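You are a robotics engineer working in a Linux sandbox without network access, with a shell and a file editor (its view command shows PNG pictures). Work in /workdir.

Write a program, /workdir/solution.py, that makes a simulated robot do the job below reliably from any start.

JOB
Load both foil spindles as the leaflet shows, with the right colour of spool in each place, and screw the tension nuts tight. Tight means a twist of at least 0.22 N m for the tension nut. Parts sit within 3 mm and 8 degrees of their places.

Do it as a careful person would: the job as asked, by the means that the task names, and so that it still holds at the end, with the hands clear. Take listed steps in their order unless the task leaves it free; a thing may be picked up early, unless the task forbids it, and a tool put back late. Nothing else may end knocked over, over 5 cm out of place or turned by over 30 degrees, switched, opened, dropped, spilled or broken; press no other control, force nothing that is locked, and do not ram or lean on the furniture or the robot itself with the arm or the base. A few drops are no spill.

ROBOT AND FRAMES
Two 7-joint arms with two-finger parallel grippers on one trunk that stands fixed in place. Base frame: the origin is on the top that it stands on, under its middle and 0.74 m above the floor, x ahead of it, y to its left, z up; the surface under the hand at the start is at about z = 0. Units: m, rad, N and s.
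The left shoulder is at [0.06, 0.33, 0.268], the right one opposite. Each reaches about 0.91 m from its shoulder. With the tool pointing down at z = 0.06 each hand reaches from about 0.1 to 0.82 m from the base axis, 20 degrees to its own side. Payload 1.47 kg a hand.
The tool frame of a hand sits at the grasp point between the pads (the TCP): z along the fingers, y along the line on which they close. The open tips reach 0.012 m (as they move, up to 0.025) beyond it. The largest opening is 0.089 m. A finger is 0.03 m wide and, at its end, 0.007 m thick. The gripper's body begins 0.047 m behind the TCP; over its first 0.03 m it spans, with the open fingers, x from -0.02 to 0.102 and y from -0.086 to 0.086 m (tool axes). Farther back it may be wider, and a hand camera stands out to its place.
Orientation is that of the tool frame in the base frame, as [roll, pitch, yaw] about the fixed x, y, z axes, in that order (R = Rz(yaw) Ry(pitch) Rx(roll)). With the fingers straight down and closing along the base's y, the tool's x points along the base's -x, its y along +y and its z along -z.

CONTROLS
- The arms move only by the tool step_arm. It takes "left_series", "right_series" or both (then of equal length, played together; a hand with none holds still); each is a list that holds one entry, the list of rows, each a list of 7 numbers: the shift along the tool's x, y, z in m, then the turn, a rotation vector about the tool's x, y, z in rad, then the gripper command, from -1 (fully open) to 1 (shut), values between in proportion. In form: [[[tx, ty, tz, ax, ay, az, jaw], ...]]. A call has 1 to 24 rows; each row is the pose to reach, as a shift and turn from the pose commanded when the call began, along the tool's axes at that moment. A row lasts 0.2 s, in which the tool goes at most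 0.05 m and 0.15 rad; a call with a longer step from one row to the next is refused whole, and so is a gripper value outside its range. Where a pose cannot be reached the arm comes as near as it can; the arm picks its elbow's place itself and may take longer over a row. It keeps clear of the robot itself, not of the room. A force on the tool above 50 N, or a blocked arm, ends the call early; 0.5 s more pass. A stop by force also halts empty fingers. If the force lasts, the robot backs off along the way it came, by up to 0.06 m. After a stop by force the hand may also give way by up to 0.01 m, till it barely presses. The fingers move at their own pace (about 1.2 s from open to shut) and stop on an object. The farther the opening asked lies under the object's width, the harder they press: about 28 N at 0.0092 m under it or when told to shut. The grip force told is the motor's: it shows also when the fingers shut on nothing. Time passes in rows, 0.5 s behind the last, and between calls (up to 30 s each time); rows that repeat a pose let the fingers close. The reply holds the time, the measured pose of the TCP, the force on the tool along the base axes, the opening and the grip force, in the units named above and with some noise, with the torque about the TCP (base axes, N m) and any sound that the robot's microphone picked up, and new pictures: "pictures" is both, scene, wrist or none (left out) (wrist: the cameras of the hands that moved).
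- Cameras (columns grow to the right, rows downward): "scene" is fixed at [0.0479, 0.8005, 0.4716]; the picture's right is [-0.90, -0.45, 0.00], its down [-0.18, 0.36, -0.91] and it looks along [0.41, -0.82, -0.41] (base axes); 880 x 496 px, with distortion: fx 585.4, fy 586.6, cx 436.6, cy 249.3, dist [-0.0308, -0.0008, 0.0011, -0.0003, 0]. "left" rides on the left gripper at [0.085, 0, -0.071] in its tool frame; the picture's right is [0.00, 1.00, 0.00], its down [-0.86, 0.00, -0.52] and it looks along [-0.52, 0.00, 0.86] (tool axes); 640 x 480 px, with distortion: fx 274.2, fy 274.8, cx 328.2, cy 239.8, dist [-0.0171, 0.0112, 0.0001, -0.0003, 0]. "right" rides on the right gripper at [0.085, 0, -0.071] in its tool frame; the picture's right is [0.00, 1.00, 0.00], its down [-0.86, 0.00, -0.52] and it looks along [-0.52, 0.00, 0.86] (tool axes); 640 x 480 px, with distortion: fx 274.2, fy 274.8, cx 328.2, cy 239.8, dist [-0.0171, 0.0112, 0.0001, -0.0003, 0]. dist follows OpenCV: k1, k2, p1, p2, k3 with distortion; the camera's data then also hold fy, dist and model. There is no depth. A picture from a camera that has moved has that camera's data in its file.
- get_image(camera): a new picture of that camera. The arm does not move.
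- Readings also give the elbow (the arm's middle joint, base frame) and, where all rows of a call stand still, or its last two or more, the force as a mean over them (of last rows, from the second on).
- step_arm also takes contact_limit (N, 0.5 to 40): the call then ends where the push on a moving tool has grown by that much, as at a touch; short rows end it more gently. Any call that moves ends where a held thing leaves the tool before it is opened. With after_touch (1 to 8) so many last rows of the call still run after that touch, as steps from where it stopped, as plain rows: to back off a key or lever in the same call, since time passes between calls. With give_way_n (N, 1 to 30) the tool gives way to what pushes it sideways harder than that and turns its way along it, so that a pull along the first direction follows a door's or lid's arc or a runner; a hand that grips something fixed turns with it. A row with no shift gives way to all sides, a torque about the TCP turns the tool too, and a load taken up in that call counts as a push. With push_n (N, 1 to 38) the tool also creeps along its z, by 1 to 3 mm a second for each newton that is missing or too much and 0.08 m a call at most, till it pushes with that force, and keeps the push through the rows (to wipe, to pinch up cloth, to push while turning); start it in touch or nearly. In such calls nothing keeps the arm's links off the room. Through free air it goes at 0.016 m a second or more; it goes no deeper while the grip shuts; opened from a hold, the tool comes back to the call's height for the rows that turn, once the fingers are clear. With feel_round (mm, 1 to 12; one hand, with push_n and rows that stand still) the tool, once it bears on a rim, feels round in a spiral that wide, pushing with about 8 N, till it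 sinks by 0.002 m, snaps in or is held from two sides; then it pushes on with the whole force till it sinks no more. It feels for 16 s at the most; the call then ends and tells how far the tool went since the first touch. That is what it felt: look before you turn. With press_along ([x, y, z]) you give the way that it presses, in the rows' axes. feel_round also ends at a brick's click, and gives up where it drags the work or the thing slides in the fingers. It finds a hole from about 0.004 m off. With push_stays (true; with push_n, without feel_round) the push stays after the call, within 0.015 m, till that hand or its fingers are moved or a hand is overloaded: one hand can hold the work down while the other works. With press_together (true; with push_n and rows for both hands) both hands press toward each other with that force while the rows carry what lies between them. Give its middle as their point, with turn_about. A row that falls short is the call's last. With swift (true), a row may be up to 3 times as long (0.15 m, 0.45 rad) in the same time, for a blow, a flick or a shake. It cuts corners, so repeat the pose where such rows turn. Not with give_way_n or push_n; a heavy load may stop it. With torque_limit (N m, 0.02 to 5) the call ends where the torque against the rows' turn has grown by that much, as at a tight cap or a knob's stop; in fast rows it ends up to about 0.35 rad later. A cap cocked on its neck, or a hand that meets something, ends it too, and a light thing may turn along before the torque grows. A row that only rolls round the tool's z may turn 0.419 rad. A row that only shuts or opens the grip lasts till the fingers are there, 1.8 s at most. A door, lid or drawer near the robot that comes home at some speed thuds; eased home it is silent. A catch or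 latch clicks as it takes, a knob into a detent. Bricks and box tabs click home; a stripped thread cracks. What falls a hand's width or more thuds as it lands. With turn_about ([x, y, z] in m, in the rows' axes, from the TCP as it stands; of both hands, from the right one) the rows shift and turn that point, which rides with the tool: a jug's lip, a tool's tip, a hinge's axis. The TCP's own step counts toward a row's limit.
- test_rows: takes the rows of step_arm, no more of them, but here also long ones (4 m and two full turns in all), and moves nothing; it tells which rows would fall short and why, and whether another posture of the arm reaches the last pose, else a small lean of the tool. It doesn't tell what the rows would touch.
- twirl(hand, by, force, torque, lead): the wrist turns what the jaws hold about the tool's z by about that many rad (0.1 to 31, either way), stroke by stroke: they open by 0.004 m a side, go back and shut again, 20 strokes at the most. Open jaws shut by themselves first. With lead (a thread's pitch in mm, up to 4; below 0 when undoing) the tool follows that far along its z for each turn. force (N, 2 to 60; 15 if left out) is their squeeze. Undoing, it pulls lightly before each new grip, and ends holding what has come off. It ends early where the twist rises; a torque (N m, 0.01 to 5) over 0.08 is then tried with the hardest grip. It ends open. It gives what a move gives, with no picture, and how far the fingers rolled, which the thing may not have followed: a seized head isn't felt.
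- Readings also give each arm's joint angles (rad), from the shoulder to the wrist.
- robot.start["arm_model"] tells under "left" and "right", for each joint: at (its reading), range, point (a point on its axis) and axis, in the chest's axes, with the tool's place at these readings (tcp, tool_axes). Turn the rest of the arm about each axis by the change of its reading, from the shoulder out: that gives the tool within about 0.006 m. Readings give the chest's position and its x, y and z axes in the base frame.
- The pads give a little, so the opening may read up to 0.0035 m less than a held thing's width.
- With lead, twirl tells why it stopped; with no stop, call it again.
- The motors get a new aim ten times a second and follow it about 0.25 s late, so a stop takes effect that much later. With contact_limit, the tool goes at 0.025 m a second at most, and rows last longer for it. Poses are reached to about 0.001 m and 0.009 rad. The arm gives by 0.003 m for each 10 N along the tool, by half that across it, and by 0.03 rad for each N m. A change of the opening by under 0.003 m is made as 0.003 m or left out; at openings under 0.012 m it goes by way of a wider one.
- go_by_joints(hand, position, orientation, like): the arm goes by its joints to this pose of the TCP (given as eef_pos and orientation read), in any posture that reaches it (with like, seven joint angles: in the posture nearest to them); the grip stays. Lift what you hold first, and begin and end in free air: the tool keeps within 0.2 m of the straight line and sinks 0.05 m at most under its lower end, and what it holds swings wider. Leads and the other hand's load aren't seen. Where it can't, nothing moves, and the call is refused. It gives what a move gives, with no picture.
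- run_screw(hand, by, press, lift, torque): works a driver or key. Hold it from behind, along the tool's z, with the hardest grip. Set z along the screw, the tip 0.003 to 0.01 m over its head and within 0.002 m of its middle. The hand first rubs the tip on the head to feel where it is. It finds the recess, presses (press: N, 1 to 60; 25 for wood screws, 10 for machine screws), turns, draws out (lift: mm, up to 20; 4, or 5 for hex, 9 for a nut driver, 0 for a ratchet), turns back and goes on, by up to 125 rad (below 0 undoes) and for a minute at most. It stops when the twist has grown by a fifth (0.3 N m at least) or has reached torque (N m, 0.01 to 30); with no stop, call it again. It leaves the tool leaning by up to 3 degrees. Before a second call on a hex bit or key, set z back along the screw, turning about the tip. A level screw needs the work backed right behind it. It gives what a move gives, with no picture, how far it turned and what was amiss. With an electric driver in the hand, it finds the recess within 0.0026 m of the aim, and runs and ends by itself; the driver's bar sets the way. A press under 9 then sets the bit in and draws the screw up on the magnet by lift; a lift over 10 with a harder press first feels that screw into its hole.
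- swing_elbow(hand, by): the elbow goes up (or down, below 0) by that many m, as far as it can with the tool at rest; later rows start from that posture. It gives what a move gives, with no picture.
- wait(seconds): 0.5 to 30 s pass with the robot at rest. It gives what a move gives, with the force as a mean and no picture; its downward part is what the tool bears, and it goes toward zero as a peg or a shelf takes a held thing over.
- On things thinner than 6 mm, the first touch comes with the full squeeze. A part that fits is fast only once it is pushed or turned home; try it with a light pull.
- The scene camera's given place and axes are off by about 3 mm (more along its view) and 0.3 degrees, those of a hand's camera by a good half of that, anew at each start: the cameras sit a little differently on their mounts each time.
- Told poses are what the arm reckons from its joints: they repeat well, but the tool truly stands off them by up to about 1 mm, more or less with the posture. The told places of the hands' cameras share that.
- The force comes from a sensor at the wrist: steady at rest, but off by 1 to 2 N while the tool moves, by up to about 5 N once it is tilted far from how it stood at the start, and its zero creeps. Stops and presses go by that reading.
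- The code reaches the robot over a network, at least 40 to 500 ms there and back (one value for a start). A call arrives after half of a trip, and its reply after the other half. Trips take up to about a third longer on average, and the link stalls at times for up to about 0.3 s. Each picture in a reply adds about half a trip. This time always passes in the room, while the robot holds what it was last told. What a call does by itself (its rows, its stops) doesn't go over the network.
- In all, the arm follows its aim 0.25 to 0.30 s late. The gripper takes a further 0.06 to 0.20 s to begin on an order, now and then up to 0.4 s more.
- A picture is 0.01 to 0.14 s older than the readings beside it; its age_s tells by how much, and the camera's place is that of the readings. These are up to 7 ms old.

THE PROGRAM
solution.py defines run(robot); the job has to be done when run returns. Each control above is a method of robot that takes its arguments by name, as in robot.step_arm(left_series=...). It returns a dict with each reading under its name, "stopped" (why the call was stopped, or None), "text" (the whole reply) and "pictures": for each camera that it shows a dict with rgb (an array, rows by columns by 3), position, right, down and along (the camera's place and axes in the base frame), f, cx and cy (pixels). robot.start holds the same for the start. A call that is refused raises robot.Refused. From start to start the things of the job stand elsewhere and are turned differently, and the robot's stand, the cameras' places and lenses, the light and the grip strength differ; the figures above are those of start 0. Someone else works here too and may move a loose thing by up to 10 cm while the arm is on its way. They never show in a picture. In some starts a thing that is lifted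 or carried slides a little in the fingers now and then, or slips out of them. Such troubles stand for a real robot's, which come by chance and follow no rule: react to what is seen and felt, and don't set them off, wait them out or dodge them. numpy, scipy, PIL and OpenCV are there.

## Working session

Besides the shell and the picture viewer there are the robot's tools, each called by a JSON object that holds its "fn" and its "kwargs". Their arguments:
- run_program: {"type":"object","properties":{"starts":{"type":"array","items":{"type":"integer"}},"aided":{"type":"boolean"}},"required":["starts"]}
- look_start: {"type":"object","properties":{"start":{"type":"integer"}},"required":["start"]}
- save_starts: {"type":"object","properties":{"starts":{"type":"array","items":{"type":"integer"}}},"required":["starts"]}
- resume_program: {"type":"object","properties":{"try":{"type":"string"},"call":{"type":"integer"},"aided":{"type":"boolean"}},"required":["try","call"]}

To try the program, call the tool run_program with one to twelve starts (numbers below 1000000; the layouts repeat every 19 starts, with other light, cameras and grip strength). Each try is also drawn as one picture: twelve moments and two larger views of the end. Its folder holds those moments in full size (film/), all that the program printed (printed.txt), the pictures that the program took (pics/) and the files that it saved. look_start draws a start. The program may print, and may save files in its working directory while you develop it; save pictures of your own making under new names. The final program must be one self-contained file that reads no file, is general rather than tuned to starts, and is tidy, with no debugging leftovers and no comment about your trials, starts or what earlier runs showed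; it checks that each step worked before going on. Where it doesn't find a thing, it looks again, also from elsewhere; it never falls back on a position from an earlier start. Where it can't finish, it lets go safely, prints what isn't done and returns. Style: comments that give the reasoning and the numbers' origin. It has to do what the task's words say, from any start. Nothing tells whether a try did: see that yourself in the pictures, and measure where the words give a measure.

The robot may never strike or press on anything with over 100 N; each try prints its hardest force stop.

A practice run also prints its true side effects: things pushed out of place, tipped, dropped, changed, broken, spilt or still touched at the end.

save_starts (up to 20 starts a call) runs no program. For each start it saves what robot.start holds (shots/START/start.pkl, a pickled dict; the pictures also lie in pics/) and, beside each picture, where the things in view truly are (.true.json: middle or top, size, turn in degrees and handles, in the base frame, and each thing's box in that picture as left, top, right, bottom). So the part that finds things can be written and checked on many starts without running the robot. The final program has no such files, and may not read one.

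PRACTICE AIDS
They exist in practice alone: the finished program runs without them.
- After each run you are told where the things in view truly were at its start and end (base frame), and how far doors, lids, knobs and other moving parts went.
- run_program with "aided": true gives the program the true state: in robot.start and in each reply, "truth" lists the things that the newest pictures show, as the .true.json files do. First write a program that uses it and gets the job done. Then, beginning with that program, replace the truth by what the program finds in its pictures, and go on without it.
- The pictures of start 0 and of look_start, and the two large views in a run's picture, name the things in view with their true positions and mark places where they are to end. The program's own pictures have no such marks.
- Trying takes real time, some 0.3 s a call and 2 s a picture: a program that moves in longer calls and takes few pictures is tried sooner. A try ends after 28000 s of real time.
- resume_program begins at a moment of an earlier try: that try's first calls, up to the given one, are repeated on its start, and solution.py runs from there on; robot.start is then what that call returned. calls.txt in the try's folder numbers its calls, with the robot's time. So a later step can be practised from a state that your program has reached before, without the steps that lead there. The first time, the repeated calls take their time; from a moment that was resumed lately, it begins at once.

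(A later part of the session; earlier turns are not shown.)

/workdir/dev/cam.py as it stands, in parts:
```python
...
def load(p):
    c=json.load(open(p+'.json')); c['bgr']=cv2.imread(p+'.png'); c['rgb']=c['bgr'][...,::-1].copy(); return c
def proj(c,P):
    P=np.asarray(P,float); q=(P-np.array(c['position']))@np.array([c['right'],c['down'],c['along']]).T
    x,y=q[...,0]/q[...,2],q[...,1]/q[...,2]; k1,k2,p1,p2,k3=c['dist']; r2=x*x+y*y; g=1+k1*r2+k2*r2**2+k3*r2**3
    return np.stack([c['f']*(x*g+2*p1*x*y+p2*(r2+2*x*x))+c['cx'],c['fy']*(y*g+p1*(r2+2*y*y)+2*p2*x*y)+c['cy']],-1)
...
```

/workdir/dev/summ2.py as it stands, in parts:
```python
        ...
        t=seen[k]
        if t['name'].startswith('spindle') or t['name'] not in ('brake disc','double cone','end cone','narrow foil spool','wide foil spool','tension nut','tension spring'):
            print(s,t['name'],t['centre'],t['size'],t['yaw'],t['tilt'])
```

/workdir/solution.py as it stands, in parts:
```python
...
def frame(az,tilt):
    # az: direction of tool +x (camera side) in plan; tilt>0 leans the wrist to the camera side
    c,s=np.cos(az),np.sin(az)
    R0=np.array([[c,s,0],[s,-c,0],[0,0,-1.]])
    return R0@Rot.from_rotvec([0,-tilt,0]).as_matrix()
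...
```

View /workdir/dev/a.png

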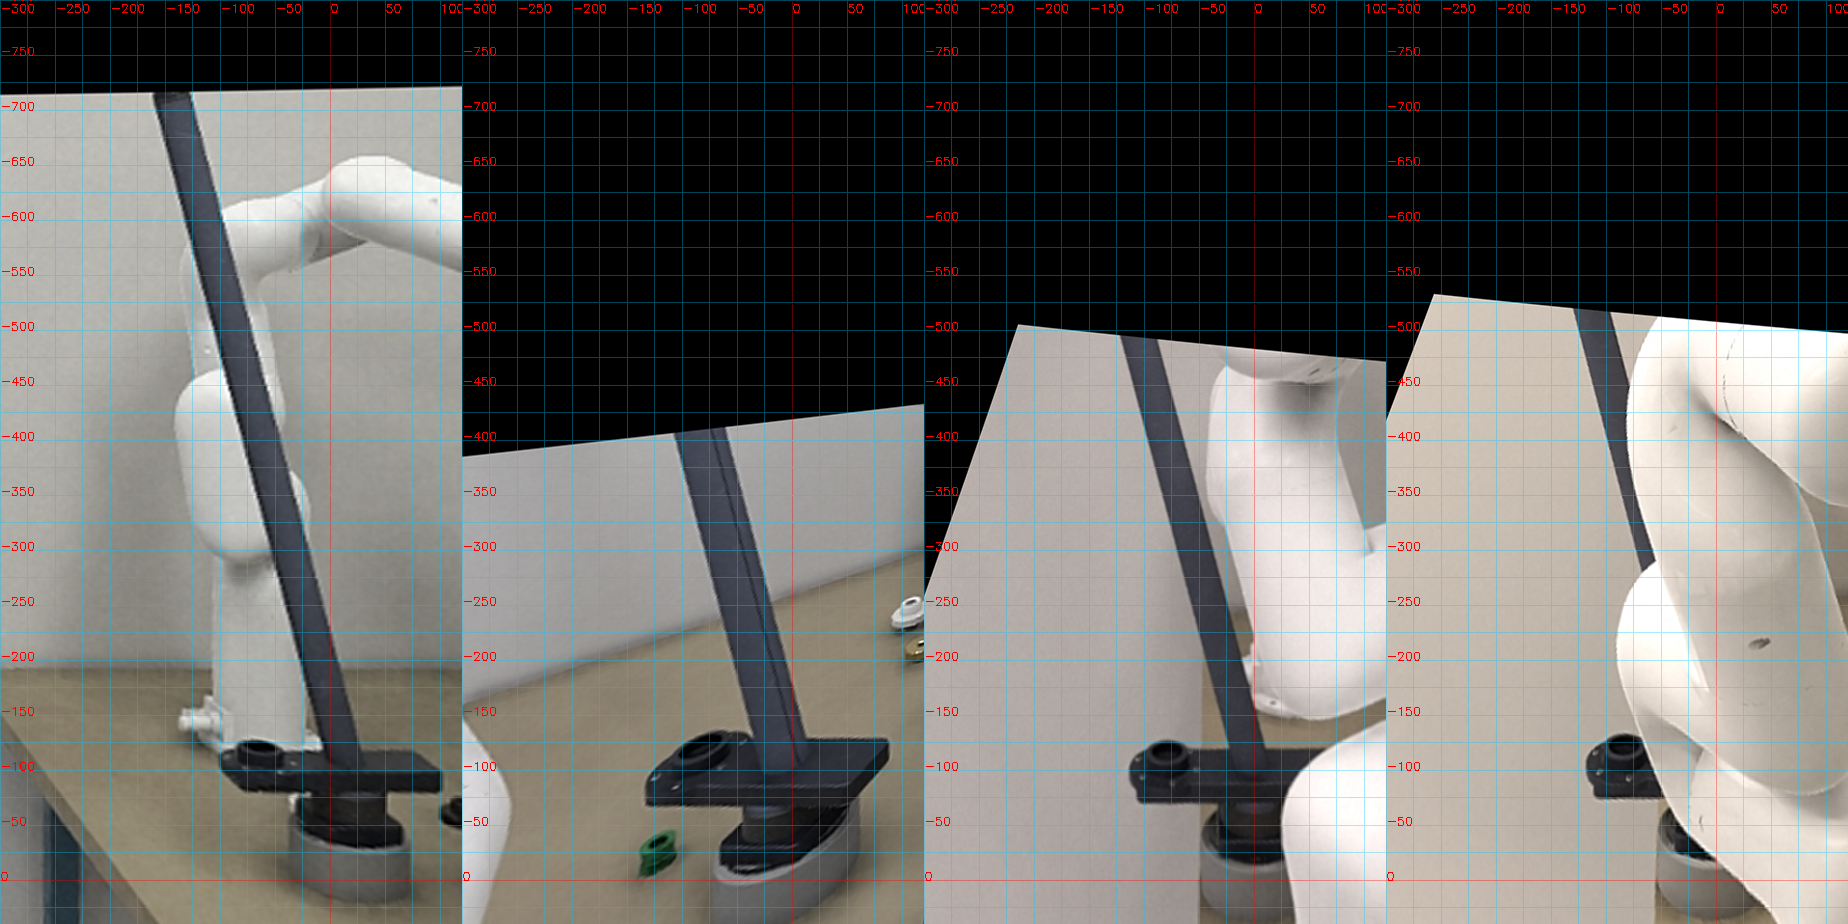

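```bash
cd /workdir; mkdir -p src; cat > src/10_geometry.py <<'E'
from dataclasses import dataclass, field

import cv2
import numpy as np
from scipy import ndimage
from scipy.spatial.transform import Rotation

MM = 0.001
UP = np.array([0.0, 0.0, 1.0])
HANDS = ("left", "right")


# --------------------------------------------------------------------------------------
# Geometry
# --------------------------------------------------------------------------------------

def norm(v):
    return np.sqrt(np.einsum("...i,...i", v, v))


def unit(v):
    v = np.asarray(v, float)
    return v / np.maximum(norm(v), 1e-12)[..., None]


def level(heading):
    """The horizontal unit vector with this compass heading."""
    return np.array([np.cos(heading), np.sin(heading), 0.0])


def turn(rotvec):
    return Rotation.from_rotvec(rotvec).as_matrix()


def turn_vector(matrix):
    return Rotation.from_matrix(matrix).as_rotvec()


def turns_about(axis, angles):
    """Rotation matrices about one unit axis for a whole array of angles (Rodrigues)."""
    k = np.cross(np.eye(3), axis)
    angles = np.asarray(angles)[..., None, None]
    return np.eye(3) + np.sin(angles) * k + (1 - np.cos(angles)) * (k @ k)


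def turn_onto(a, b):
    """The smallest rotation that takes direction a to direction b."""
    cross = np.cross(a, b)
    if norm(cross) < 1e-9:
        return np.eye(3) if a @ b > 0 else turn(np.pi * unit(np.cross(a, [0.6, 0.8, 0.0])))
    return turn(unit(cross) * np.arctan2(norm(cross), a @ b))


def wrap(angle):
    return (angle + np.pi) % (2 * np.pi) - np.pi


@dataclass
class Pose:
    """A frame: its origin p and the matrix R whose columns are its axes."""
    p: np.ndarray
    R: np.ndarray

    def out(self, local):
        return np.asarray(local) @ self.R.T + self.p

    def into(self, points):
        return (np.asarray(points) - self.p) @ self.R

    def shifted(self, by):
        return Pose(self.p + by, self.R)

    def toward(self, other, share):
        swing = turn_vector(self.R.T @ other.R)
        return Pose(self.p + share * (other.p - self.p), self.R @ turn(share * swing))


def flat_pose(x, y, yaw, z=0.0):
    return Pose(np.array([x, y, z]), turns_about(UP, yaw))


def tool_axes(heading, lean):
    """Tool axes with the camera side facing `heading` and the fingers pointing `lean`
    away from straight down toward that same side, so that the camera is on top."""
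    ahead = level(heading)
    x = np.cos(lean) * ahead + np.sin(lean) * UP
    z = np.sin(lean) * ahead - np.cos(lean) * UP
    return np.column_stack([x, np.cross(z, x), z])


@dataclass
class Box:
    pose: Pose
    half: tuple

    def distance(self, points):
        d = np.abs(self.pose.into(points)) - self.half
        return norm(np.maximum(d, 0)) + np.minimum(d.max(-1), 0)


@dataclass
class Rod:
    """A flat-ended cylinder from a to b."""
    a: np.ndarray
    b: np.ndarray
    radius: float

    def distance(self, points):
        span = np.subtract(self.b, self.a)
        rel = points - np.add(self.a, self.b) / 2
        along = rel @ unit(span)
        side = np.sqrt(np.maximum(norm(rel) ** 2 - along ** 2, 0)) - self.radius
        end = np.abs(along) - norm(span) / 2
        inside = np.minimum(np.maximum(side, end), 0)
        return np.hypot(np.maximum(side, 0), np.maximum(end, 0)) + inside


E
cat > src/40_arm.py <<'E'
# --------------------------------------------------------------------------------------
# The arm: kinematics, shape, and finding a free way
# --------------------------------------------------------------------------------------

MAX_OPENING = 0.089
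PAD_HALF = 0.015          # half of a finger's width
JOINT_SPARE = 0.08        # near a joint's end the controller swings the elbow far out
TRAVEL_GAP = 0.012        # least clearance on a way by joints

# The robot's own camera mast (foot, bracket, pole, head), measured in pictures.
MAST = (Rod((0, 0, 0), (0, 0, 0.085), 0.052),
        Box(flat_pose(-0.02, 0, 0, 0.103), (0.096, 0.036, 0.023)),
        Rod((0, 0, 0.1), (-0.165, 0, 0.72), 0.022),
        Box(flat_pose(-0.16, 0, 0, 0.79), (0.08, 0.09, 0.09)))

# Balls that cover the links: (link, x, y, z, radius), from the shoulder with all joints
# at zero. They are generous, since the joint housings bulge sideways.
LINK_BALLS = np.array([
    (1, 0, 0, 0.10, 0.095), (1, 0, 0, 0.19, 0.065), (2, 0.05, 0, 0.29, 0.095),
    (3, -0.02, 0, 0.36, 0.085), (3, -0.025, 0, 0.44, 0.055), (4, -0.025, 0, 0.50, 0.055),
    (4, -0.025, 0, 0.565, 0.075), (4, -0.025, 0, 0.635, 0.085),
    (5, -0.101, 0, 0.625, 0.048), (5, -0.101, 0, 0.665, 0.045), (5, -0.101, 0, 0.70, 0.043)])


def fingertip(opening):
    """How far the tips reach past the TCP. The fingers swing on 55 mm links, which gives
    the stated 12 mm when open and 25 mm at most."""
    out = 0.0355 - (MAX_OPENING - opening) / 2
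    return np.sqrt(0.055 ** 2 - out ** 2) - 0.030


def hand_balls(opening):
    """Balls (x, y, z, radius) in the tool frame that trace the hand at this opening.
    Sizes in mm, from the data sheet and from side views of the hand."""
    half, tip = opening / 2 / MM, fingertip(opening) / MM
    balls = []
    for side in (-1, 1):
        for x in (-12, 0, 12):
            balls += [(x, side * (half + 3.5), tip - back, 4) for back in (3.5, 10)]
        for x in (-9, 9):
            balls += [(x, side * (half + 7), tip - back, 8.5) for back in (20, 32, 44)]
        balls += [(0, side * (half + 22), tip - 52, 12), (0, side * (52 + half / 2), -52, 14)]
        balls += [(-46, side * 9, z, 14) for z in (-90, -108)]            # plug box
        balls += [(x, side * 6, z, 9.5)                                   # camera
                  for x, z in ((83, -80), (94, -74), (88, -88), (99, -82))]
    for z, r in ((-67, 26), (-90, 31), (-115, 35), (-140, 39)):           # body
        balls += [(0, y * (56 - r), z, r) for y in (-1, 0, 1)]
    balls += [(0, y, -163, 15) for y in (-42, 42)]                        # wrist socket
    balls += [(40 + 10 * i, 0, -118.5 + 6.3 * i, 7) for i in range(5)]    # camera's stalk
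    return np.array(balls) * MM


class Chain:
    """Kinematics of one arm, for whole arrays of postures at once."""

    def __init__(self, model, chest):
        self.limits = np.array(model["range"]).T + [[JOINT_SPARE], [-JOINT_SPARE]]
        self.points = chest.out(model["point"])
        self.axes = unit(model["axis"]) @ chest.R.T
        self.tool = Pose(chest.out(model["tcp"]),
                         turn(turn_vector(chest.R @ np.transpose(model["tool_axes"]))))
        # Restate the model with all joints at zero, where every axis lies along y or z.
        R, t = self.links(-np.array(model["at"]))
        self.points = np.einsum("ijk,ik->ij", R, self.points) + t
        self.axes = np.round(np.einsum("ijk,ik->ij", R, self.axes))
        self.tool = Pose(R[6] @ self.tool.p + t[6], R[6] @ self.tool.R)
        self.shoulder = self.points[0]

    def links(self, q):
        """Rotation and shift of each of the seven links."""
        R, t, turns, shifts = np.eye(3), np.zeros(3), [], []
        for i, (point, axis) in enumerate(zip(self.points, self.axes)):
            pivot = R @ point + t
            R = R @ turns_about(axis, q[..., i])
            t = pivot - R @ point
            turns.append(R)
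            shifts.append(t)
        return np.stack(turns, -3), np.stack(shifts, -2)

    def pose(self, q):
        R, t = self.links(q)
        return Pose(R[..., 6, :, :] @ self.tool.p + t[..., 6, :], R[..., 6, :, :] @ self.tool.R)

    def balls(self, q, hand):
        """Centres and radii of the link balls followed by the given tool-frame balls."""
        R, t = self.links(q)
        link = LINK_BALLS[:, 0].astype(int)
        arm = np.einsum("nbij,bj->nbi", R[:, link], LINK_BALLS[:, 1:4] + self.shoulder)
        tool = self.tool.out(hand[:, :3]) @ R[:, 6].transpose(0, 2, 1) + t[:, 6, None]
        return np.concatenate([arm + t[:, link], tool], 1), np.r_[LINK_BALLS[:, 4], hand[:, 3]]

    def within_limits(self, q):
        return ((q > self.limits[0]) & (q < self.limits[1])).all(-1)

    def postures(self, pose):
        """All postures that reach a pose, in closed form. The last joint's angle is the
        free choice: it fixes the wrist point, whose distance from the shoulder fixes the
        elbow's angle, and the rest follows with two branches each at wrist and shoulder."""
        def bearing(v):
            return np.arctan2(v[..., 0], v[..., 2])

        upper, fore = self.points[3] - self.shoulder, self.points[4] - self.points[3]
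        q7 = np.arange(*self.limits[:, 6], 0.06)
        R6 = pose.R @ self.tool.R.T @ turns_about(self.axes[6], -q7)
        home = self.shoulder - pose.p + R6 @ (self.tool.p - self.points[4])
        home6 = np.einsum("nji,nj->ni", R6, home)
        sign, found = self.axes[0, 2], []
        with np.errstate(invalid="ignore"):
            bend = (norm(home) ** 2 - upper @ upper - fore @ fore) / (2 * norm(upper) * norm(fore))
            q4 = np.arccos(bend) + bearing(upper) - bearing(fore)
            home4 = -turns_about(self.axes[3], -q4) @ upper - fore
            roll = np.arcsin(-sign * home6[:, 1] / home4[:, 0])
            for q5 in (roll, np.pi - roll):
                home5 = np.einsum("nij,nj->ni", turns_about(self.axes[4], -q5), home4)
                q6 = bearing(home5) - bearing(home6)
                R3 = (R6 @ turns_about(self.axes[5], -q6) @ turns_about(self.axes[4], -q5)
                      @ turns_about(self.axes[3], -q4))
                for s in (1, -1):
                    q1 = sign * np.arctan2(s * R3[:, 1, 2], s * R3[:, 0, 2])
                    q3 = sign * np.arctan2(s * R3[:, 2, 1], -s * R3[:, 2, 0])
                    found.append(np.c_[q1, s * np.arccos(R3[:, 2, 2]), q3, q4, q5, q6, q7])
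            q = wrap(np.concatenate(found))
            return q[self.within_limits(q)]

    def follow(self, q, p, R):
        """Postures after a short straight move to the poses (p, R). The controller moves
        the joints as little as it can, so least-norm steps predict it. Also tells where
        that works without a joint's end or a near-singular swing."""
        start = q
        for _ in range(3):
            L, t = self.links(q)
            tcp = L[:, 6] @ self.tool.p + t[:, 6]
            axes = np.einsum("nijk,ik->nij", L, self.axes)
            pivots = np.einsum("nijk,ik->nij", L, self.points) + t
            J = np.concatenate([np.cross(axes, tcp[:, None] - pivots), axes], 2)
            miss = np.c_[p - tcp, turn_vector(R @ (L[:, 6] @ self.tool.R).transpose(0, 2, 1))]
            gram = J.transpose(0, 2, 1) @ J + 1e-5 * np.eye(6)
            q = q + (J @ np.linalg.solve(gram, miss[..., None]))[..., 0]
        return q, (norm(miss) < 2 * MM) & self.within_limits(q) & (np.abs(q - start).max(1) < 0.3)

    def awkwardness(self, q):
        """A cost that favours a raised elbow and joints far from their ends."""
        R, t = self.links(q)
        elbow = R[:, 2] @ self.points[3] + t[:, 2]
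        spare = np.minimum(q - self.limits[0], self.limits[1] - q)
        return (8 * np.maximum(0.5 - elbow[:, 2], 0) + 0.5 * q[:, 2] ** 2 + 0.1 * q[:, 4] ** 2
                + 3 * np.maximum(0.3 - spare, 0).sum(1))


class Space:
    """The room that one arm has: fixed obstacles, the other arm and its own column."""

    def __init__(self, chain, hand, solids, other_arm):
        self.chain, self.hand, self.solids, self.other_arm = chain, hand, solids, other_arm

    def clearance(self, q):
        """Smallest gap for each posture. The links get 15 mm less than they have, since
        their place is only predicted; the table counts only for what lies behind the
        fingers, whose height is always set on purpose."""
        centres, radii = self.chain.balls(q, self.hand)
        links = len(LINK_BALLS)
        gap = np.min([solid.distance(centres) for solid in self.solids], 0)
        behind = np.r_[np.ones(links, bool), self.hand[:, 2] < -0.03]
        gap[:, behind] = np.minimum(gap[:, behind], centres[:, behind, 2])
        # The controller refuses to come near the robot itself, so keep 20 mm more there.
        far, far_radii = self.other_arm
        squared = norm(centres)[..., None] ** 2 + norm(far) ** 2 - 2 * centres @ far.T
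        gap = np.minimum(gap, (np.sqrt(np.abs(squared)) - far_radii).min(-1) - 0.02)
        outer, shoulder = centres[:, 6:], self.chain.shoulder
        own = np.minimum(Rod(shoulder * [1, 1, 0], shoulder, 0.065).distance(outer),
                         norm(outer - shoulder) - 0.10)
        gap[:, 6:] = np.minimum(gap[:, 6:], own)
        tool = centres[:, links:]
        for i in (0, 1, 4, 5):
            gap[:, links:] = np.minimum(gap[:, links:], norm(tool - centres[:, i, None]) - radii[i])
        gap[:, :links] -= 0.015
        return (gap - radii).min(1)

    def sweep(self, q, paths):
        """Follow straight tool paths (one list of poses per posture, all alike in shape)
        in 20 mm steps. Gives the least clearance on each, -1 where the arm can't follow."""
        least = self.clearance(q)
        for leg in range(1, len(paths[0])):
            p0, p1 = (np.array([path[i].p for path in paths]) for i in (leg - 1, leg))
            R = np.array([path[leg].R for path in paths])
            steps = int(norm(p1 - p0).max() / 0.02) + 1
            for share in np.arange(1, steps + 1) / steps:
                q, fine = self.chain.follow(q, p0 + share * (p1 - p0), R)
                least = np.where(fine, np.minimum(least, self.clearance(q)), -1)
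        return least

    def options(self, paths, now, need, enough):
        """Ways to run one of these tool paths, as (cost, index of the path, posture at its
        start), best first. Clearance must be `need`, and is rewarded up to `enough`."""
        index, postures, costs = [], [], []
        for i, path in enumerate(paths):
            q = self.chain.postures(path[0])
            cost = self.chain.awkwardness(q) + 0.25 * np.abs(q - now).max(1)
            for _ in range(4):      # the best few postures that really differ
                if len(q) == 0 or cost.min() > 5:
                    break
                best = q[cost.argmin()]
                index.append(i)
                postures.append(best)
                costs.append(cost.min())
                other = np.abs(q - best).max(1) > 0.6
                q, cost = q[other], cost[other]
        if not index:
            return []
        least = self.sweep(np.array(postures), [paths[i] for i in index])
        costs = np.array(costs) + 3 * np.maximum(enough - least, 0) / (enough - need)
        return [(costs[k], index[k], postures[k]) for k in np.argsort(costs) if least[k] >= need]

    def route(self, start, goal, rng):
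        """Postures to pass through from start to goal: straight in joint space where that
        is free, else by two random trees that grow toward each other (RRT-connect)."""
        ends = np.array([start, goal])
        end_gaps = np.minimum(self.clearance(ends) - 2 * MM, TRAVEL_GAP)
        floor = min(self.chain.pose(ends).p[:, 2].min() - 0.01, 0.08)

        def free(a, b):
            q = np.linspace(a, b, int(np.abs(b - a).max() / 0.04) + 2)
            # An end may lie closer to something than TRAVEL_GAP; the demand rises from there.
            away = np.abs(q[:, None] - ends).max(2)
            demand = np.minimum((end_gaps + 0.05 * away).min(1), 2 * TRAVEL_GAP)
            return (self.chain.pose(q).p[:, 2].min() > floor
                    and all((self.clearance(q[k::4]) >= demand[k::4]).all()
                            for k in (0, 2, 1, 3) if k < len(q)))

        def trace(tree, k):
            return [] if k is None else trace(tree, tree[k][1]) + [tree[k][0]]

        def nearest(tree, q):
            return int(np.argmin([norm((node - q) * [2, 2, 1.5, 1.5, 1, 1, 0.5]) for node, _ in tree]))

        if free(start, goal):
            return [goal]
        trees = [[(start, None)], [(goal, None)]]
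        for attempt in range(600):
            tree, facing = trees[attempt % 2], trees[1 - attempt % 2]
            # Draw near the direct way, ever wider, with a bias that lifts the hand.
            aim = start + rng.uniform() * (goal - start) + rng.normal(0, 0.15 + attempt / 300, 7)
            aim[[1, 3]] -= rng.uniform(0, 0.5, 2)
            k = nearest(tree, aim)
            step = np.clip(aim, *self.chain.limits) - tree[k][0]
            new = tree[k][0] + step * min(1, rng.uniform(0.3, 1.5) / np.abs(step).max())
            if not free(tree[k][0], new):
                continue
            tree.append((new, k))
            k = nearest(facing, new)
            if free(new, facing[k][0]):
                way = trace(tree, len(tree) - 1) + trace(facing, k)[::-1]
                way, short = (way[::-1] if attempt % 2 else way), []
                while len(way) > 1:
                    skip = next(j for j in range(len(way) - 1, 0, -1)
                                if j == 1 or free(way[0], way[j]))
                    way = way[skip:]
                    short.append(way[0])
                return short
        return None

    def legs(self, a, b):
        """Split a straight way in joint space until each piece keeps well inside what
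        go_by_joints allows (0.2 m off the straight line, 0.05 m under the lower end)."""
        p = self.chain.pose(np.linspace(a, b, 11)).p
        bulge = norm(p - np.linspace(p[0], p[-1], 11)).max()
        if bulge < 0.12 and p[:, 2].min() > p[[0, -1], 2].min() - 0.03:
            return [b]
        return self.legs(a, (a + b) / 2) + self.legs((a + b) / 2, b)


E
cat > dev/t.py <<'E'
import sys,pickle,time; sys.path.insert(0,'dev')
from cam import *
exec(open('src/10_geometry.py').read()+open('src/40_arm.py').read())
np.set_printoptions(precision=4,suppress=True,linewidth=150)
ims=[]
for s in (1,13,6,7):
    d=pickle.load(open(f'shots/{s}/start.pkl','rb')); c=load(f'shots/{s}/pics/000_scene'); im=c['bgr']
    for h in HANDS:
        ch=Chain(d['arm_model'][h],Pose(np.array(d['chest position']),np.array(d['chest axes']).T))
        q=np.array([d[h+'_joint angles']]); P=ch.pose(q[0]); t=time.time(); Q=ch.postures(P); t=time.time()-t
        print(P.p,d[h+'_eef_pos'],len(Q),np.abs(ch.pose(Q).p-P.p).max(),np.abs(ch.pose(Q).R-P.R).max(),np.abs(Q-q).max(1).min(),t)
        C,r=ch.balls(q,hand_balls(0.089))
        for a,b in zip(C[0],r):
            u=proj(c,a); cv2.circle(im,(int(u[0]),int(u[1])),int(b*c['f']/((a-c['position'])@c['along'])),(0,0,255),1)
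    ims.append(im)
cv2.imwrite('dev/a.png',np.vstack([np.hstack(ims[:2]),np.hstack(ims[2:])]))
E
python3 dev/t.py
```

```text
[0.4619 0.4732 0.2875] [0.461, 0.474, 0.2873] 93 0.0001379156961939243 2.2505456727771192e-06 0.01061593744004452 0.0008552074432373047
[ 0.3886 -0.054   0.2824] [0.3882, -0.0533, 0.2823] 85 0.0002676216655527197 2.2224457093555656e-06 0.12975019098909268 0.0006966590881347656
[0.4465 0.1246 0.2836] [0.4459, 0.1242, 0.2832] 85 0.00010693714128084952 2.777676414414962e-06 0.08955148429859072 0.0007157325744628906
[ 0.3823 -0.2605  0.2848] [0.382, -0.2602, 0.2847] 132 0.0002513328868163356 2.2842646798652312e-06 0.025575706512655838 0.0006546974182128906
[0.3875 0.0533 0.3243] [0.3879, 0.0537, 0.3245] 82 0.00019732837245345358 2.048477911041841e-06 0.1787385760051754 0.0007507801055908203
[ 0.4661 -0.4226  0.2706] [0.4658, -0.4219, 0.2698] 98 0.00013012360652608912 2.0083330686182163e-06 0.005848749920613239 0.0006885528564453125
[0.5486 0.086  0.3565] [0.5483, 0.0857, 0.356] 49 0.00014862613316662943 8.794831424371527e-07 0.1475206046061659 0.0007770061492919922
[ 0.3829 -0.2611  0.3509] [0.3829, -0.2606, 0.3508] 126 0.00016472305345111016 2.222449325917043e-06 0.010129133433055104 0.0006251335144042969
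```

View /workdir/dev/a.png

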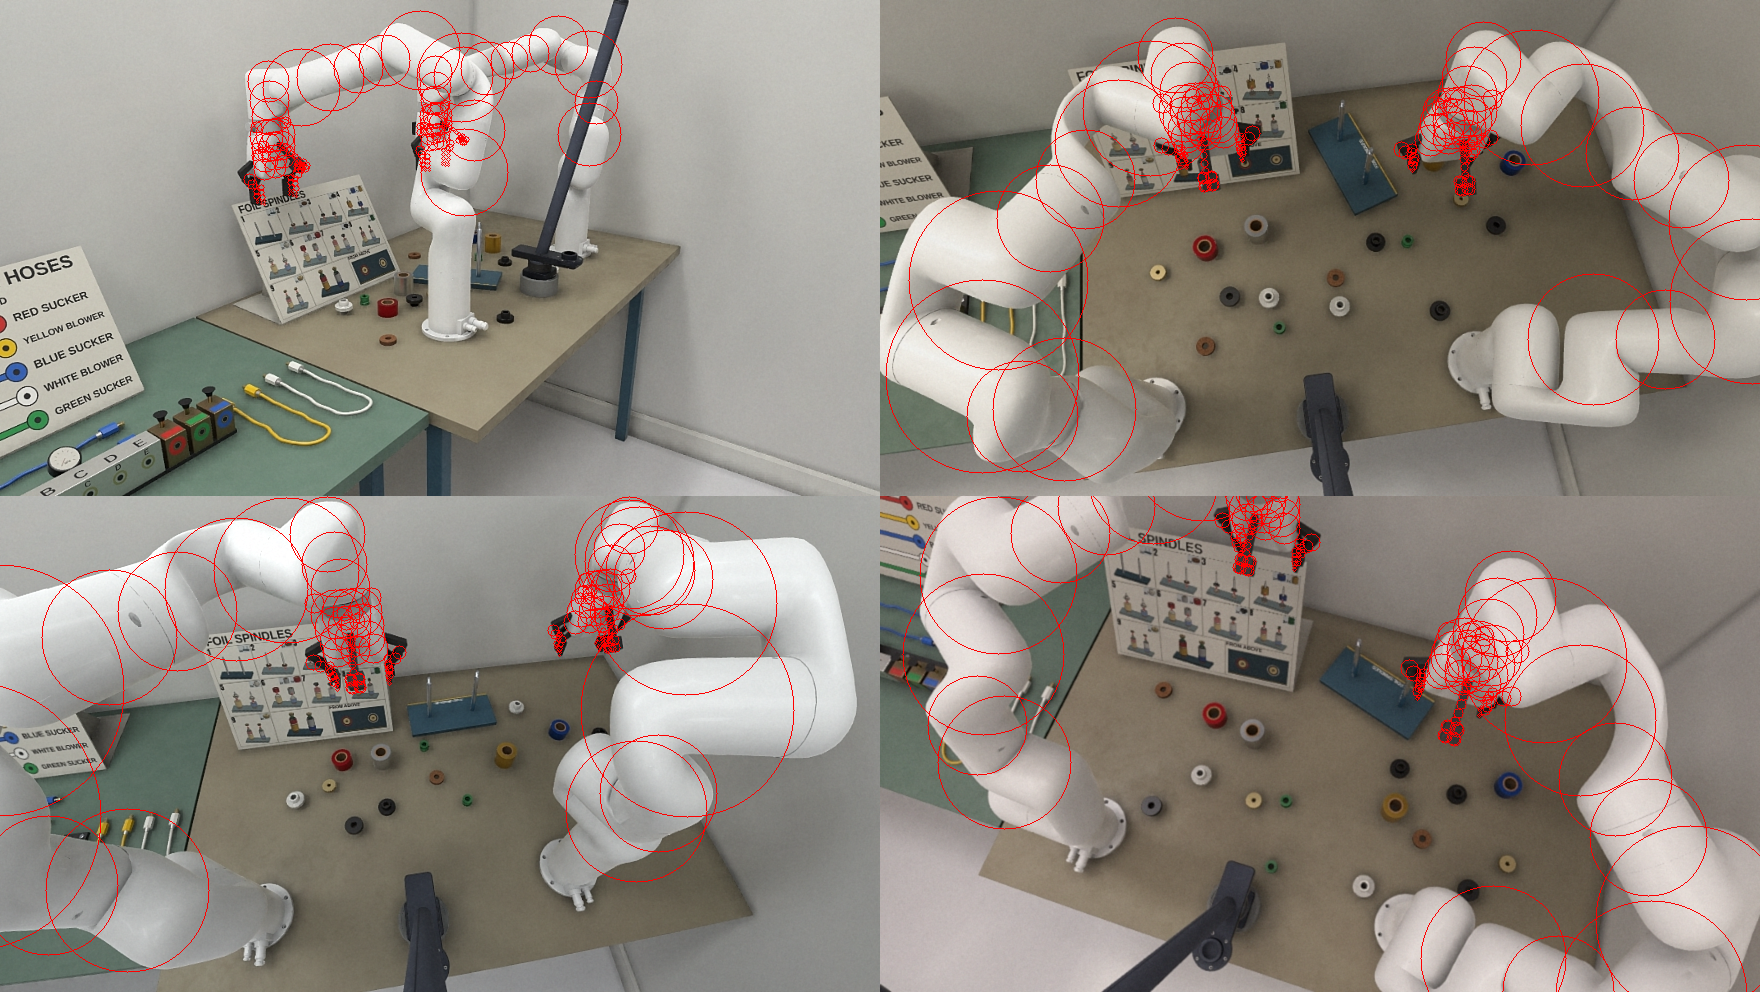

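```bash
cd /workdir; python3 - <<'E'
s=open('src/40_arm.py').read()
a=s.index('LINK_BALLS = np.array(['); b=s.index('def fingertip')
s=s[:a]+'''LINK_BALLS = np.array([
    (1, 0, 0, 0.10, 0.10), (1, 0, 0, 0.19, 0.065), (2, 0.05, 0, 0.29, 0.105),
    (3, -0.02, 0, 0.36, 0.095), (3, -0.025, 0, 0.43, 0.055), (4, -0.025, 0, 0.48, 0.05),
    (4, -0.025, -0.03, 0.52, 0.05), (4, -0.025, -0.065, 0.57, 0.045),
    (4, -0.025, -0.06, 0.635, 0.052), (5, -0.03, 0, 0.635, 0.052),
    (5, -0.101, 0, 0.625, 0.05), (5, -0.101, 0, 0.665, 0.045), (5, -0.101, 0, 0.70, 0.043)])


'''+s[b:]
s=s.replace("(0, side * (52 + half / 2), -52, 14)","(0, side * (48 + 0.6 * half), tip - 70, 14)")
open('src/40_arm.py','w').write(s)
E
cat > src/50_control.py <<'E'
# --------------------------------------------------------------------------------------
# Driving an arm
# --------------------------------------------------------------------------------------

class Trouble(Exception):
    """A step did not work; the caller looks again and decides what to try next."""


class Arm:
    """One arm: its latest readings, and moves given as poses in the base frame."""

    def __init__(self, robot, side):
        self.robot, self.side, self.reply = robot, side, robot.start
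        chest = Pose(np.array(self.reply["chest position"]), np.transpose(self.reply["chest axes"]))
        self.chain = Chain(self.reply["arm_model"][side], chest)
        self.aim = self.pose            # rows count from the pose last commanded
        self.opening = MAX_OPENING      # the opening last commanded

    def read(self, name):
        return np.array(self.reply[f"{self.side}_{name}"], float)

    @property
    def pose(self):
        return Pose(self.read("eef_pos"),
                    Rotation.from_euler("xyz", self.read("orientation")).as_matrix())

    @property
    def joints(self):
        return self.read("joint angles")

    @property
    def width(self):
        return float(self.read("gripper_width"))

    @property
    def force(self):
        steady = f"{self.side}_mean force" in self.reply
        return self.read("mean force" if steady else "contact_force")

    def move(self, *targets, step=0.04, swing=0.13, rest=0, **options):
        """Go straight through the target poses, `step` metres and `swing` radians a row at
        most, and stand still for `rest` rows. Tells whether it got there unstopped."""
        poses, at = [], self.aim
        for target in targets:
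            count = int(max(norm(target.p - at.p) / step,
                            norm(turn_vector(at.R.T @ target.R)) / swing)) + 1
            poses += [at.toward(target, k / count) for k in range(1, count + 1)]
            at = target
        poses += [at] * rest
        jaw = float(np.clip(1 - 2 * self.opening / MAX_OPENING, -1, 1))
        for first in range(0, len(poses), 24):
            batch = poses[first:first + 24]
            rows = [[*self.aim.into(pose.p).tolist(), *turn_vector(self.aim.R.T @ pose.R).tolist(), jaw]
                    for pose in batch]
            self.reply = self.robot.step_arm(**{f"{self.side}_series": [rows]}, **options)
            if self.reply["stopped"] or "push_n" in options or "give_way_n" in options:
                self.aim = self.pose
                return not self.reply["stopped"]
            self.aim = batch[-1]
        return True

    def shift(self, by, **options):
        return self.move(self.aim.shifted(by), **options)

    def set_opening(self, opening):
        self.opening = opening
        self.move(rest=1)

    def go(self, q):
        """Go to a posture by joints."""
        target = self.chain.pose(q)
        self.reply = self.robot.go_by_joints(
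            hand=self.side, position=target.p.tolist(), like=q.tolist(),
            orientation=Rotation.from_matrix(target.R).as_euler("xyz").tolist())
        self.aim = self.pose if self.reply["stopped"] else target


E
cat > dev/exp_common.py <<'E'
import time
np.set_printoptions(precision=4,suppress=True,linewidth=160)
def extra(reply):
    return ' | '.join(l for l in reply['text'].split('\n') if not l.startswith(('left_','right_','chest','time_s','left joints','right joints')))
class X:
    def __init__(s,robot,leaf):
        s.robot=robot; s.arms={h:Arm(robot,h) for h in HANDS}; s.rng=np.random.default_rng(0)
        T=robot.start['truth']; s.parts=[t for t in T if not t['name'].startswith('spindle')]
        st=[t for t in T if t['name']=='spindle stand'][0]
        s.stand=flat_pose(*st['centre'][:2],np.radians(st['yaw'])); s.leaf=leaf; s.level=[0.012,0.012]
    def sp(s,i): return s.stand.out([(-0.06,0.06)[i],0,0])
    def space(s,arm,opening,skip=None,spindle=None):
        S=list(MAST)+[Box(s.stand,(0.12,0.055,0.012)),Box(flat_pose(1.2,0,0),(0.5,2,2)),Box(flat_pose(0,-1.2,0),(2,0.5,2))]
        L=flat_pose(*s.leaf,0.133); S.append(Box(Pose(L.p,L.R@turn([np.radians(54),0,0])),(0.21,0.165,0.005)))
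        for i in (0,1):
            if i!=spindle: S+=[Rod(s.sp(i),s.sp(i)+0.169*UP,0.006),Rod(s.sp(i),s.sp(i)+s.level[i]*UP,0.025)]
        for t in s.parts:
            if t is not skip: c=np.array(t['centre']); S.append(Rod(c*[1,1,0],c*[1,1,2],t['size'][0]/2))
        o=[a for a in s.arms.values() if a is not arm][0]
        C,r=o.chain.balls(o.joints[None],hand_balls(0.089)[::4]); sh=o.chain.shoulder
        S.append(Rod(sh*[1,1,0],sh+0.05*UP,0.085))
        return Space(arm.chain,hand_balls(opening),S,(C[0],r))
    def travel(s,arm,q):
        sp=s.space(arm,arm.width); t=time.time(); way=sp.route(arm.joints,q,s.rng); t=time.time()-t
        a=arm.joints; t0=arm.reply['time_s']; n=0
        for b in way:
            for c in sp.legs(a,b): arm.go(c); n+=1
            a=b
        print('  travel',len(way),n,'%.2f'%t,'q',q.round(2),'dq',np.abs(arm.joints-q).max().round(3))
    def rep(s,arm,tag):
        print('  ',tag,arm.reply['time_s'],'z %.4f'%arm.pose.p[2],'err',((arm.pose.p-arm.aim.p)*1e3).round(1),(turn_vector(arm.pose.R@arm.aim.R.T)*1e3).round(0),'F',arm.force.round(1),'M',arm.read('moment'),'w',arm.width,arm.read('grip_force'),extra(arm.reply))
def grip_pose(point,heading,lean,s,width):
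    R=tool_axes(heading,lean)
    return Pose(point-s*level(heading)-R@[-PAD_HALF,0,fingertip(width)],R)
E
cat > dev/exp1.py <<'E'
def run(robot):
    x=X(robot,(0.59,0.30,-np.pi/2))
    def find(px,py): return min(x.parts,key=lambda t:np.hypot(t['centre'][0]-px,t['centre'][1]-py))
    # xy, spindle, corner height over part bottom, lean, s, bottom under seat, rise
    plan=[((.36,.343),0,1.5,34,3,0,10),((.325,.015),1,1.5,34,3,0,10),((.159,.043),0,1.5,34,3,0,10),((.358,-.284),1,1.5,34,3,0,10),
      ((.553,-.209),0,22,30,9,0,50),((.429,-.238),1,6,30,9,0,30),((.291,.084),0,11,32,5,12,10),((.497,-.325),1,11,32,5,12,10),
      ((.311,.211),0,8,0,15,0,30),((.576,.052),1,33,0,15,0,50),((.217,.179),0,12,0,15,12,10),((.241,-.261),1,12,0,15,12,10),
      ((.415,.173),0,2,0,15,0,20),((.203,-.338),1,2,0,15,0,20),((.257,.368),0,3,0,15,0,16)]
    for xy,i,h,lean,s,under,rise in plan:
        t=find(*xy); w=t['size'][0]; lean=np.radians(lean); s*=MM; h*=MM; op=w+0.018
        foot=np.array(t['centre'])*[1,1,0]; H=np.arange(24)*np.pi/12; best=None; t0=time.time()
        seat=x.level[i]-under*MM; low=max(seat+h,0.169-0.133) if lean else seat+h
        for arm in x.arms.values():
            A=[[grip_pose(foot+(h+d)*UP,a,lean,s,w) for d in (0.08,0)] for a in H]
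            Bp=[[grip_pose(x.sp(i)+z*UP,a,lean,s,w) for z in (0.169+h+0.03,low)] for a in H]
            oa=x.space(arm,op,skip=t).options(A,arm.joints,0.003,0.015)
            if not oa: continue
            ob=x.space(arm,op,skip=t,spindle=i).options(Bp,oa[0][2],0.005,0.02)
            if ob and (best is None or oa[0][0]+ob[0][0]<best[0]): best=(oa[0][0]+ob[0][0],arm,A[oa[0][1]],oa[0][2],Bp[ob[0][1]],ob[0][2])
        c,arm,A,qa,Bp,qb=best; print(t['name'],i,arm.side,'cost %.2f plan %.1fs'%(c,time.time()-t0))
        x.travel(arm,qa); arm.opening=op; arm.move(A[0],rest=2,pictures='wrist'); x.rep(arm,'hover')
        arm.move(A[1].shifted(0.01*UP),step=0.02); arm.move(A[1],step=0.003,contact_limit=6); x.rep(arm,'down')
        arm.set_opening(0); x.rep(arm,'shut'); arm.move(A[0],step=0.02); x.rep(arm,'lift'); x.parts.remove(t)
        x.travel(arm,qb); arm.move(Bp[0].shifted(-0.026*UP),rest=3,pictures='both'); x.rep(arm,'above')
        print('     truth',[(u['centre'],u['tilt']) for u in arm.reply['truth'] if u['name']==t['name'] and u['centre'][2]>0.16],x.sp(i))
        if t['name']=='tension nut': break
        arm.shift(-0.03*UP,step=0.003,rest=3,contact_limit=6); x.rep(arm,'on')
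        arm.move(Bp[1].shifted(-0.001*UP),step=0.01,rest=3,contact_limit=6,pictures='both'); x.rep(arm,'seat')
        arm.set_opening(op); x.rep(arm,'open'); arm.move(Bp[0],step=0.03,pictures='wrist'); x.rep(arm,'up')
        x.level[i]+=rise*MM
        q=np.array([0,-0.6,0,2.1,0,1.5,0.]); 
        x.travel(arm,q)
E
cat src/10* src/40* src/50* dev/exp_common.py dev/exp1.py > solution.py
```

```text
(no output)
```

{"fn": "run_program", "kwargs": {"starts": [2], "aided": true}}

```text
start 2: the program crashed; ended at 253 s after 120 calls; force stops 0; side effects: none; picture: runs/005_start2/film.png
truly, at the start (base frame, m): spindle stand middle [0.444, -0.035, 0.085], turned -86.0 degrees; brake disc middle [0.36, 0.343, 0.005], turned -30.0 degrees; end cone middle [0.159, 0.043, 0.011], turned -55.0 degrees; wide foil spool middle [0.553, -0.209, 0.025], turned 108.0 degrees; double cone middle [0.291, 0.084, 0.017], turned -24.0 degrees; narrow foil spool middle [0.311, 0.211, 0.015], turned -163.0 degrees; end cone middle [0.217, 0.179, 0.011], turned -72.0 degrees; tension spring middle [0.415, 0.173, 0.01], turned 36.0 degrees; brake disc middle [0.325, 0.015, 0.005], turned -164.0 degrees; end cone middle [0.358, -0.284, 0.011], turned -9.0 degrees; narrow foil spool middle [0.429, -0.238, 0.015], turned -19.0 degrees; double cone middle [0.497, -0.325, 0.017], turned -152.0 degrees; wide foil spool middle [0.576, 0.052, 0.025], turned 17.0 degrees; end cone middle [0.241, -0.261, 0.011], turned -93.0 degrees; tension spring middle [0.203, -0.338, 0.01], turned -94.0 degrees; tension nut middle [0.257, 0.368, 0.008], turned 121.0 degrees
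truly, at the end (base frame, m): spindle stand middle [0.444, -0.035, 0.085], turned -86.0 degrees; brake disc middle [0.439, 0.027, 0.021], turned -53.0 degrees; end cone middle [0.44, 0.026, 0.037], turned 26.0 degrees; wide foil spool middle [0.44, 0.026, 0.061], turned 139.0 degrees; double cone middle [0.439, 0.026, 0.091], turned -54.0 degrees; narrow foil spool middle [0.44, 0.026, 0.111], turned 168.0 degrees; end cone middle [0.217, 0.179, 0.011], turned -72.0 degrees; tension spring middle [0.415, 0.173, 0.01], turned 36.0 degrees; brake disc middle [0.448, -0.096, 0.021], turned -167.0 degrees; end cone middle [0.448, -0.096, 0.037], turned 0.0 degrees; narrow foil spool middle [0.449, -0.096, 0.051], turned -4.0 degrees; double cone middle [0.449, -0.096, 0.071], turned -123.0 degrees; wide foil spool middle [0.576, 0.052, 0.025], turned 17.0 degrees; end cone middle [0.241, -0.261, 0.011], turned -93.0 degrees; tension spring middle [0.203, -0.338, 0.01], turned -94.0 degrees; tension nut middle [0.257, 0.368, 0.008], turned 121.0 degrees
0.02] w 0.042 27.1 
   seat 222.5 z 0.0951 err [0. 0. 0.] [0. 0. 0.] F [ 0.1 -0.6 -0.6] M [0.04 0.02 0.03] w 0.042 27.6 stopped in row 11 (right hand): the force on the tool changed by as much as was asked; the commanded pose now lies on the row's line, as far along as the tool got
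   open 224.2 z 0.0951 err [0.1 0.  0. ] [ 2. -1.  1.] F [ 0.2  0.  -0.7] M [0.03 0.01 0.03] w 0.0601 0.1 
   up 225.9 z 0.2382 err [ 0.1 -0.4  0.2] [-0.  1. -3.] F [ 1.  -0.3 -0.3] M [0.04 0.12 0.07] w 0.0601 0.1 
  travel 1 1 0.01 q [ 0.  -0.6  0.   2.1  0.   1.5  0. ] dq 0.004
narrow foil spool 0 left cost 0.68 plan 0.4s
  travel 1 1 0.01 q [ 0.46 -0.49 -0.02  2.87 -0.01  0.76 -0.33] dq 0.01
   hover 231.6 z 0.1104 err [-0.4  0.  -0.2] [-1.  1. -2.] F [-0.2 -0.3 -0.2] M [ 0.06 -0.04  0.01] w 0.068 0.0 
   down 234.7 z 0.0309 err [0.1 0.  0.3] [ 0.  3. -2.] F [-0.5 -0.4  0. ] M [ 0.09 -0.09  0.01] w 0.068 0.0 
   shut 236.7 z 0.0312 err [ 0.5 -0.1  0.6] [-1.  1. -4.] F [-0.6 -0.2  1.5] M [ 0.09 -0.02  0.01] w 0.0496 27.5 
   lift 238.2 z 0.1108 err [-0.6  0.4  0.2] [ 0.  3. -2.] F [-0.4 -0.3 -0.7] M [ 0.07 -0.06  0.01] w 0.0496 27.2 
  travel 1 1 0.01 q [ 0.73  0.06 -0.05  1.97  0.    1.12 -0.63] dq 0.141
   above 241.7 z 0.2040 err [0.7 0.1 0.4] [-0.  2.  2.] F [-0.3 -0.6 -0.9] M [ 0.08 -0.1   0.  ] w 0.0496 27.1 
     truth [([0.44, 0.025, 0.187], 0)] [0.4398 0.0249 0.    ]
   on 245.4 z 0.1735 err [ 0.2 -0.1 -0.1] [-0.  2.  2.] F [-0.2 -0.2 -0.7] M [ 0.03 -0.02  0.  ] w 0.0496 27.2 
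   seat 248.4 z 0.1273 err [0. 0. 0.] [0. 0. 0.] F [-0.6 -0.2  0.2] M [ 0.09 -0.06  0.01] w 0.0496 27.7 stopped in row 7 (left hand): the force on the tool changed by as much as was asked; the commanded pose now lies on the row's line, as far along as the tool got
   open 249.9 z 0.1272 err [ 0.1  0.  -0.1] [0. 0. 0.] F [-0.4 -0.2 -0.1] M [ 0.03 -0.08  0.01] w 0.068 0.0 
   up 251.4 z 0.2291 err [-0.5  0.4 -0.5] [2. 2. 2.] F [-0.3 -0.4 -0.5] M [ 0.08 -0.06  0.  ] w 0.068 0.1 
  travel 1 1 0.01 q [ 0.  -0.6  0.   2.1  0.   1.5  0. ] dq 0.004
Traceback (most recent call last):
  File "solution.py", line 520, in run
    c,arm,A,qa,Bp,qb=best; print(t['name'],i,arm.side,'cost %.2f plan %.1fs'%(c,time.time()-t0))
    ^^^^^^^^^^^^^^^^
TypeError: cannot unpack non-iterable NoneType object
```

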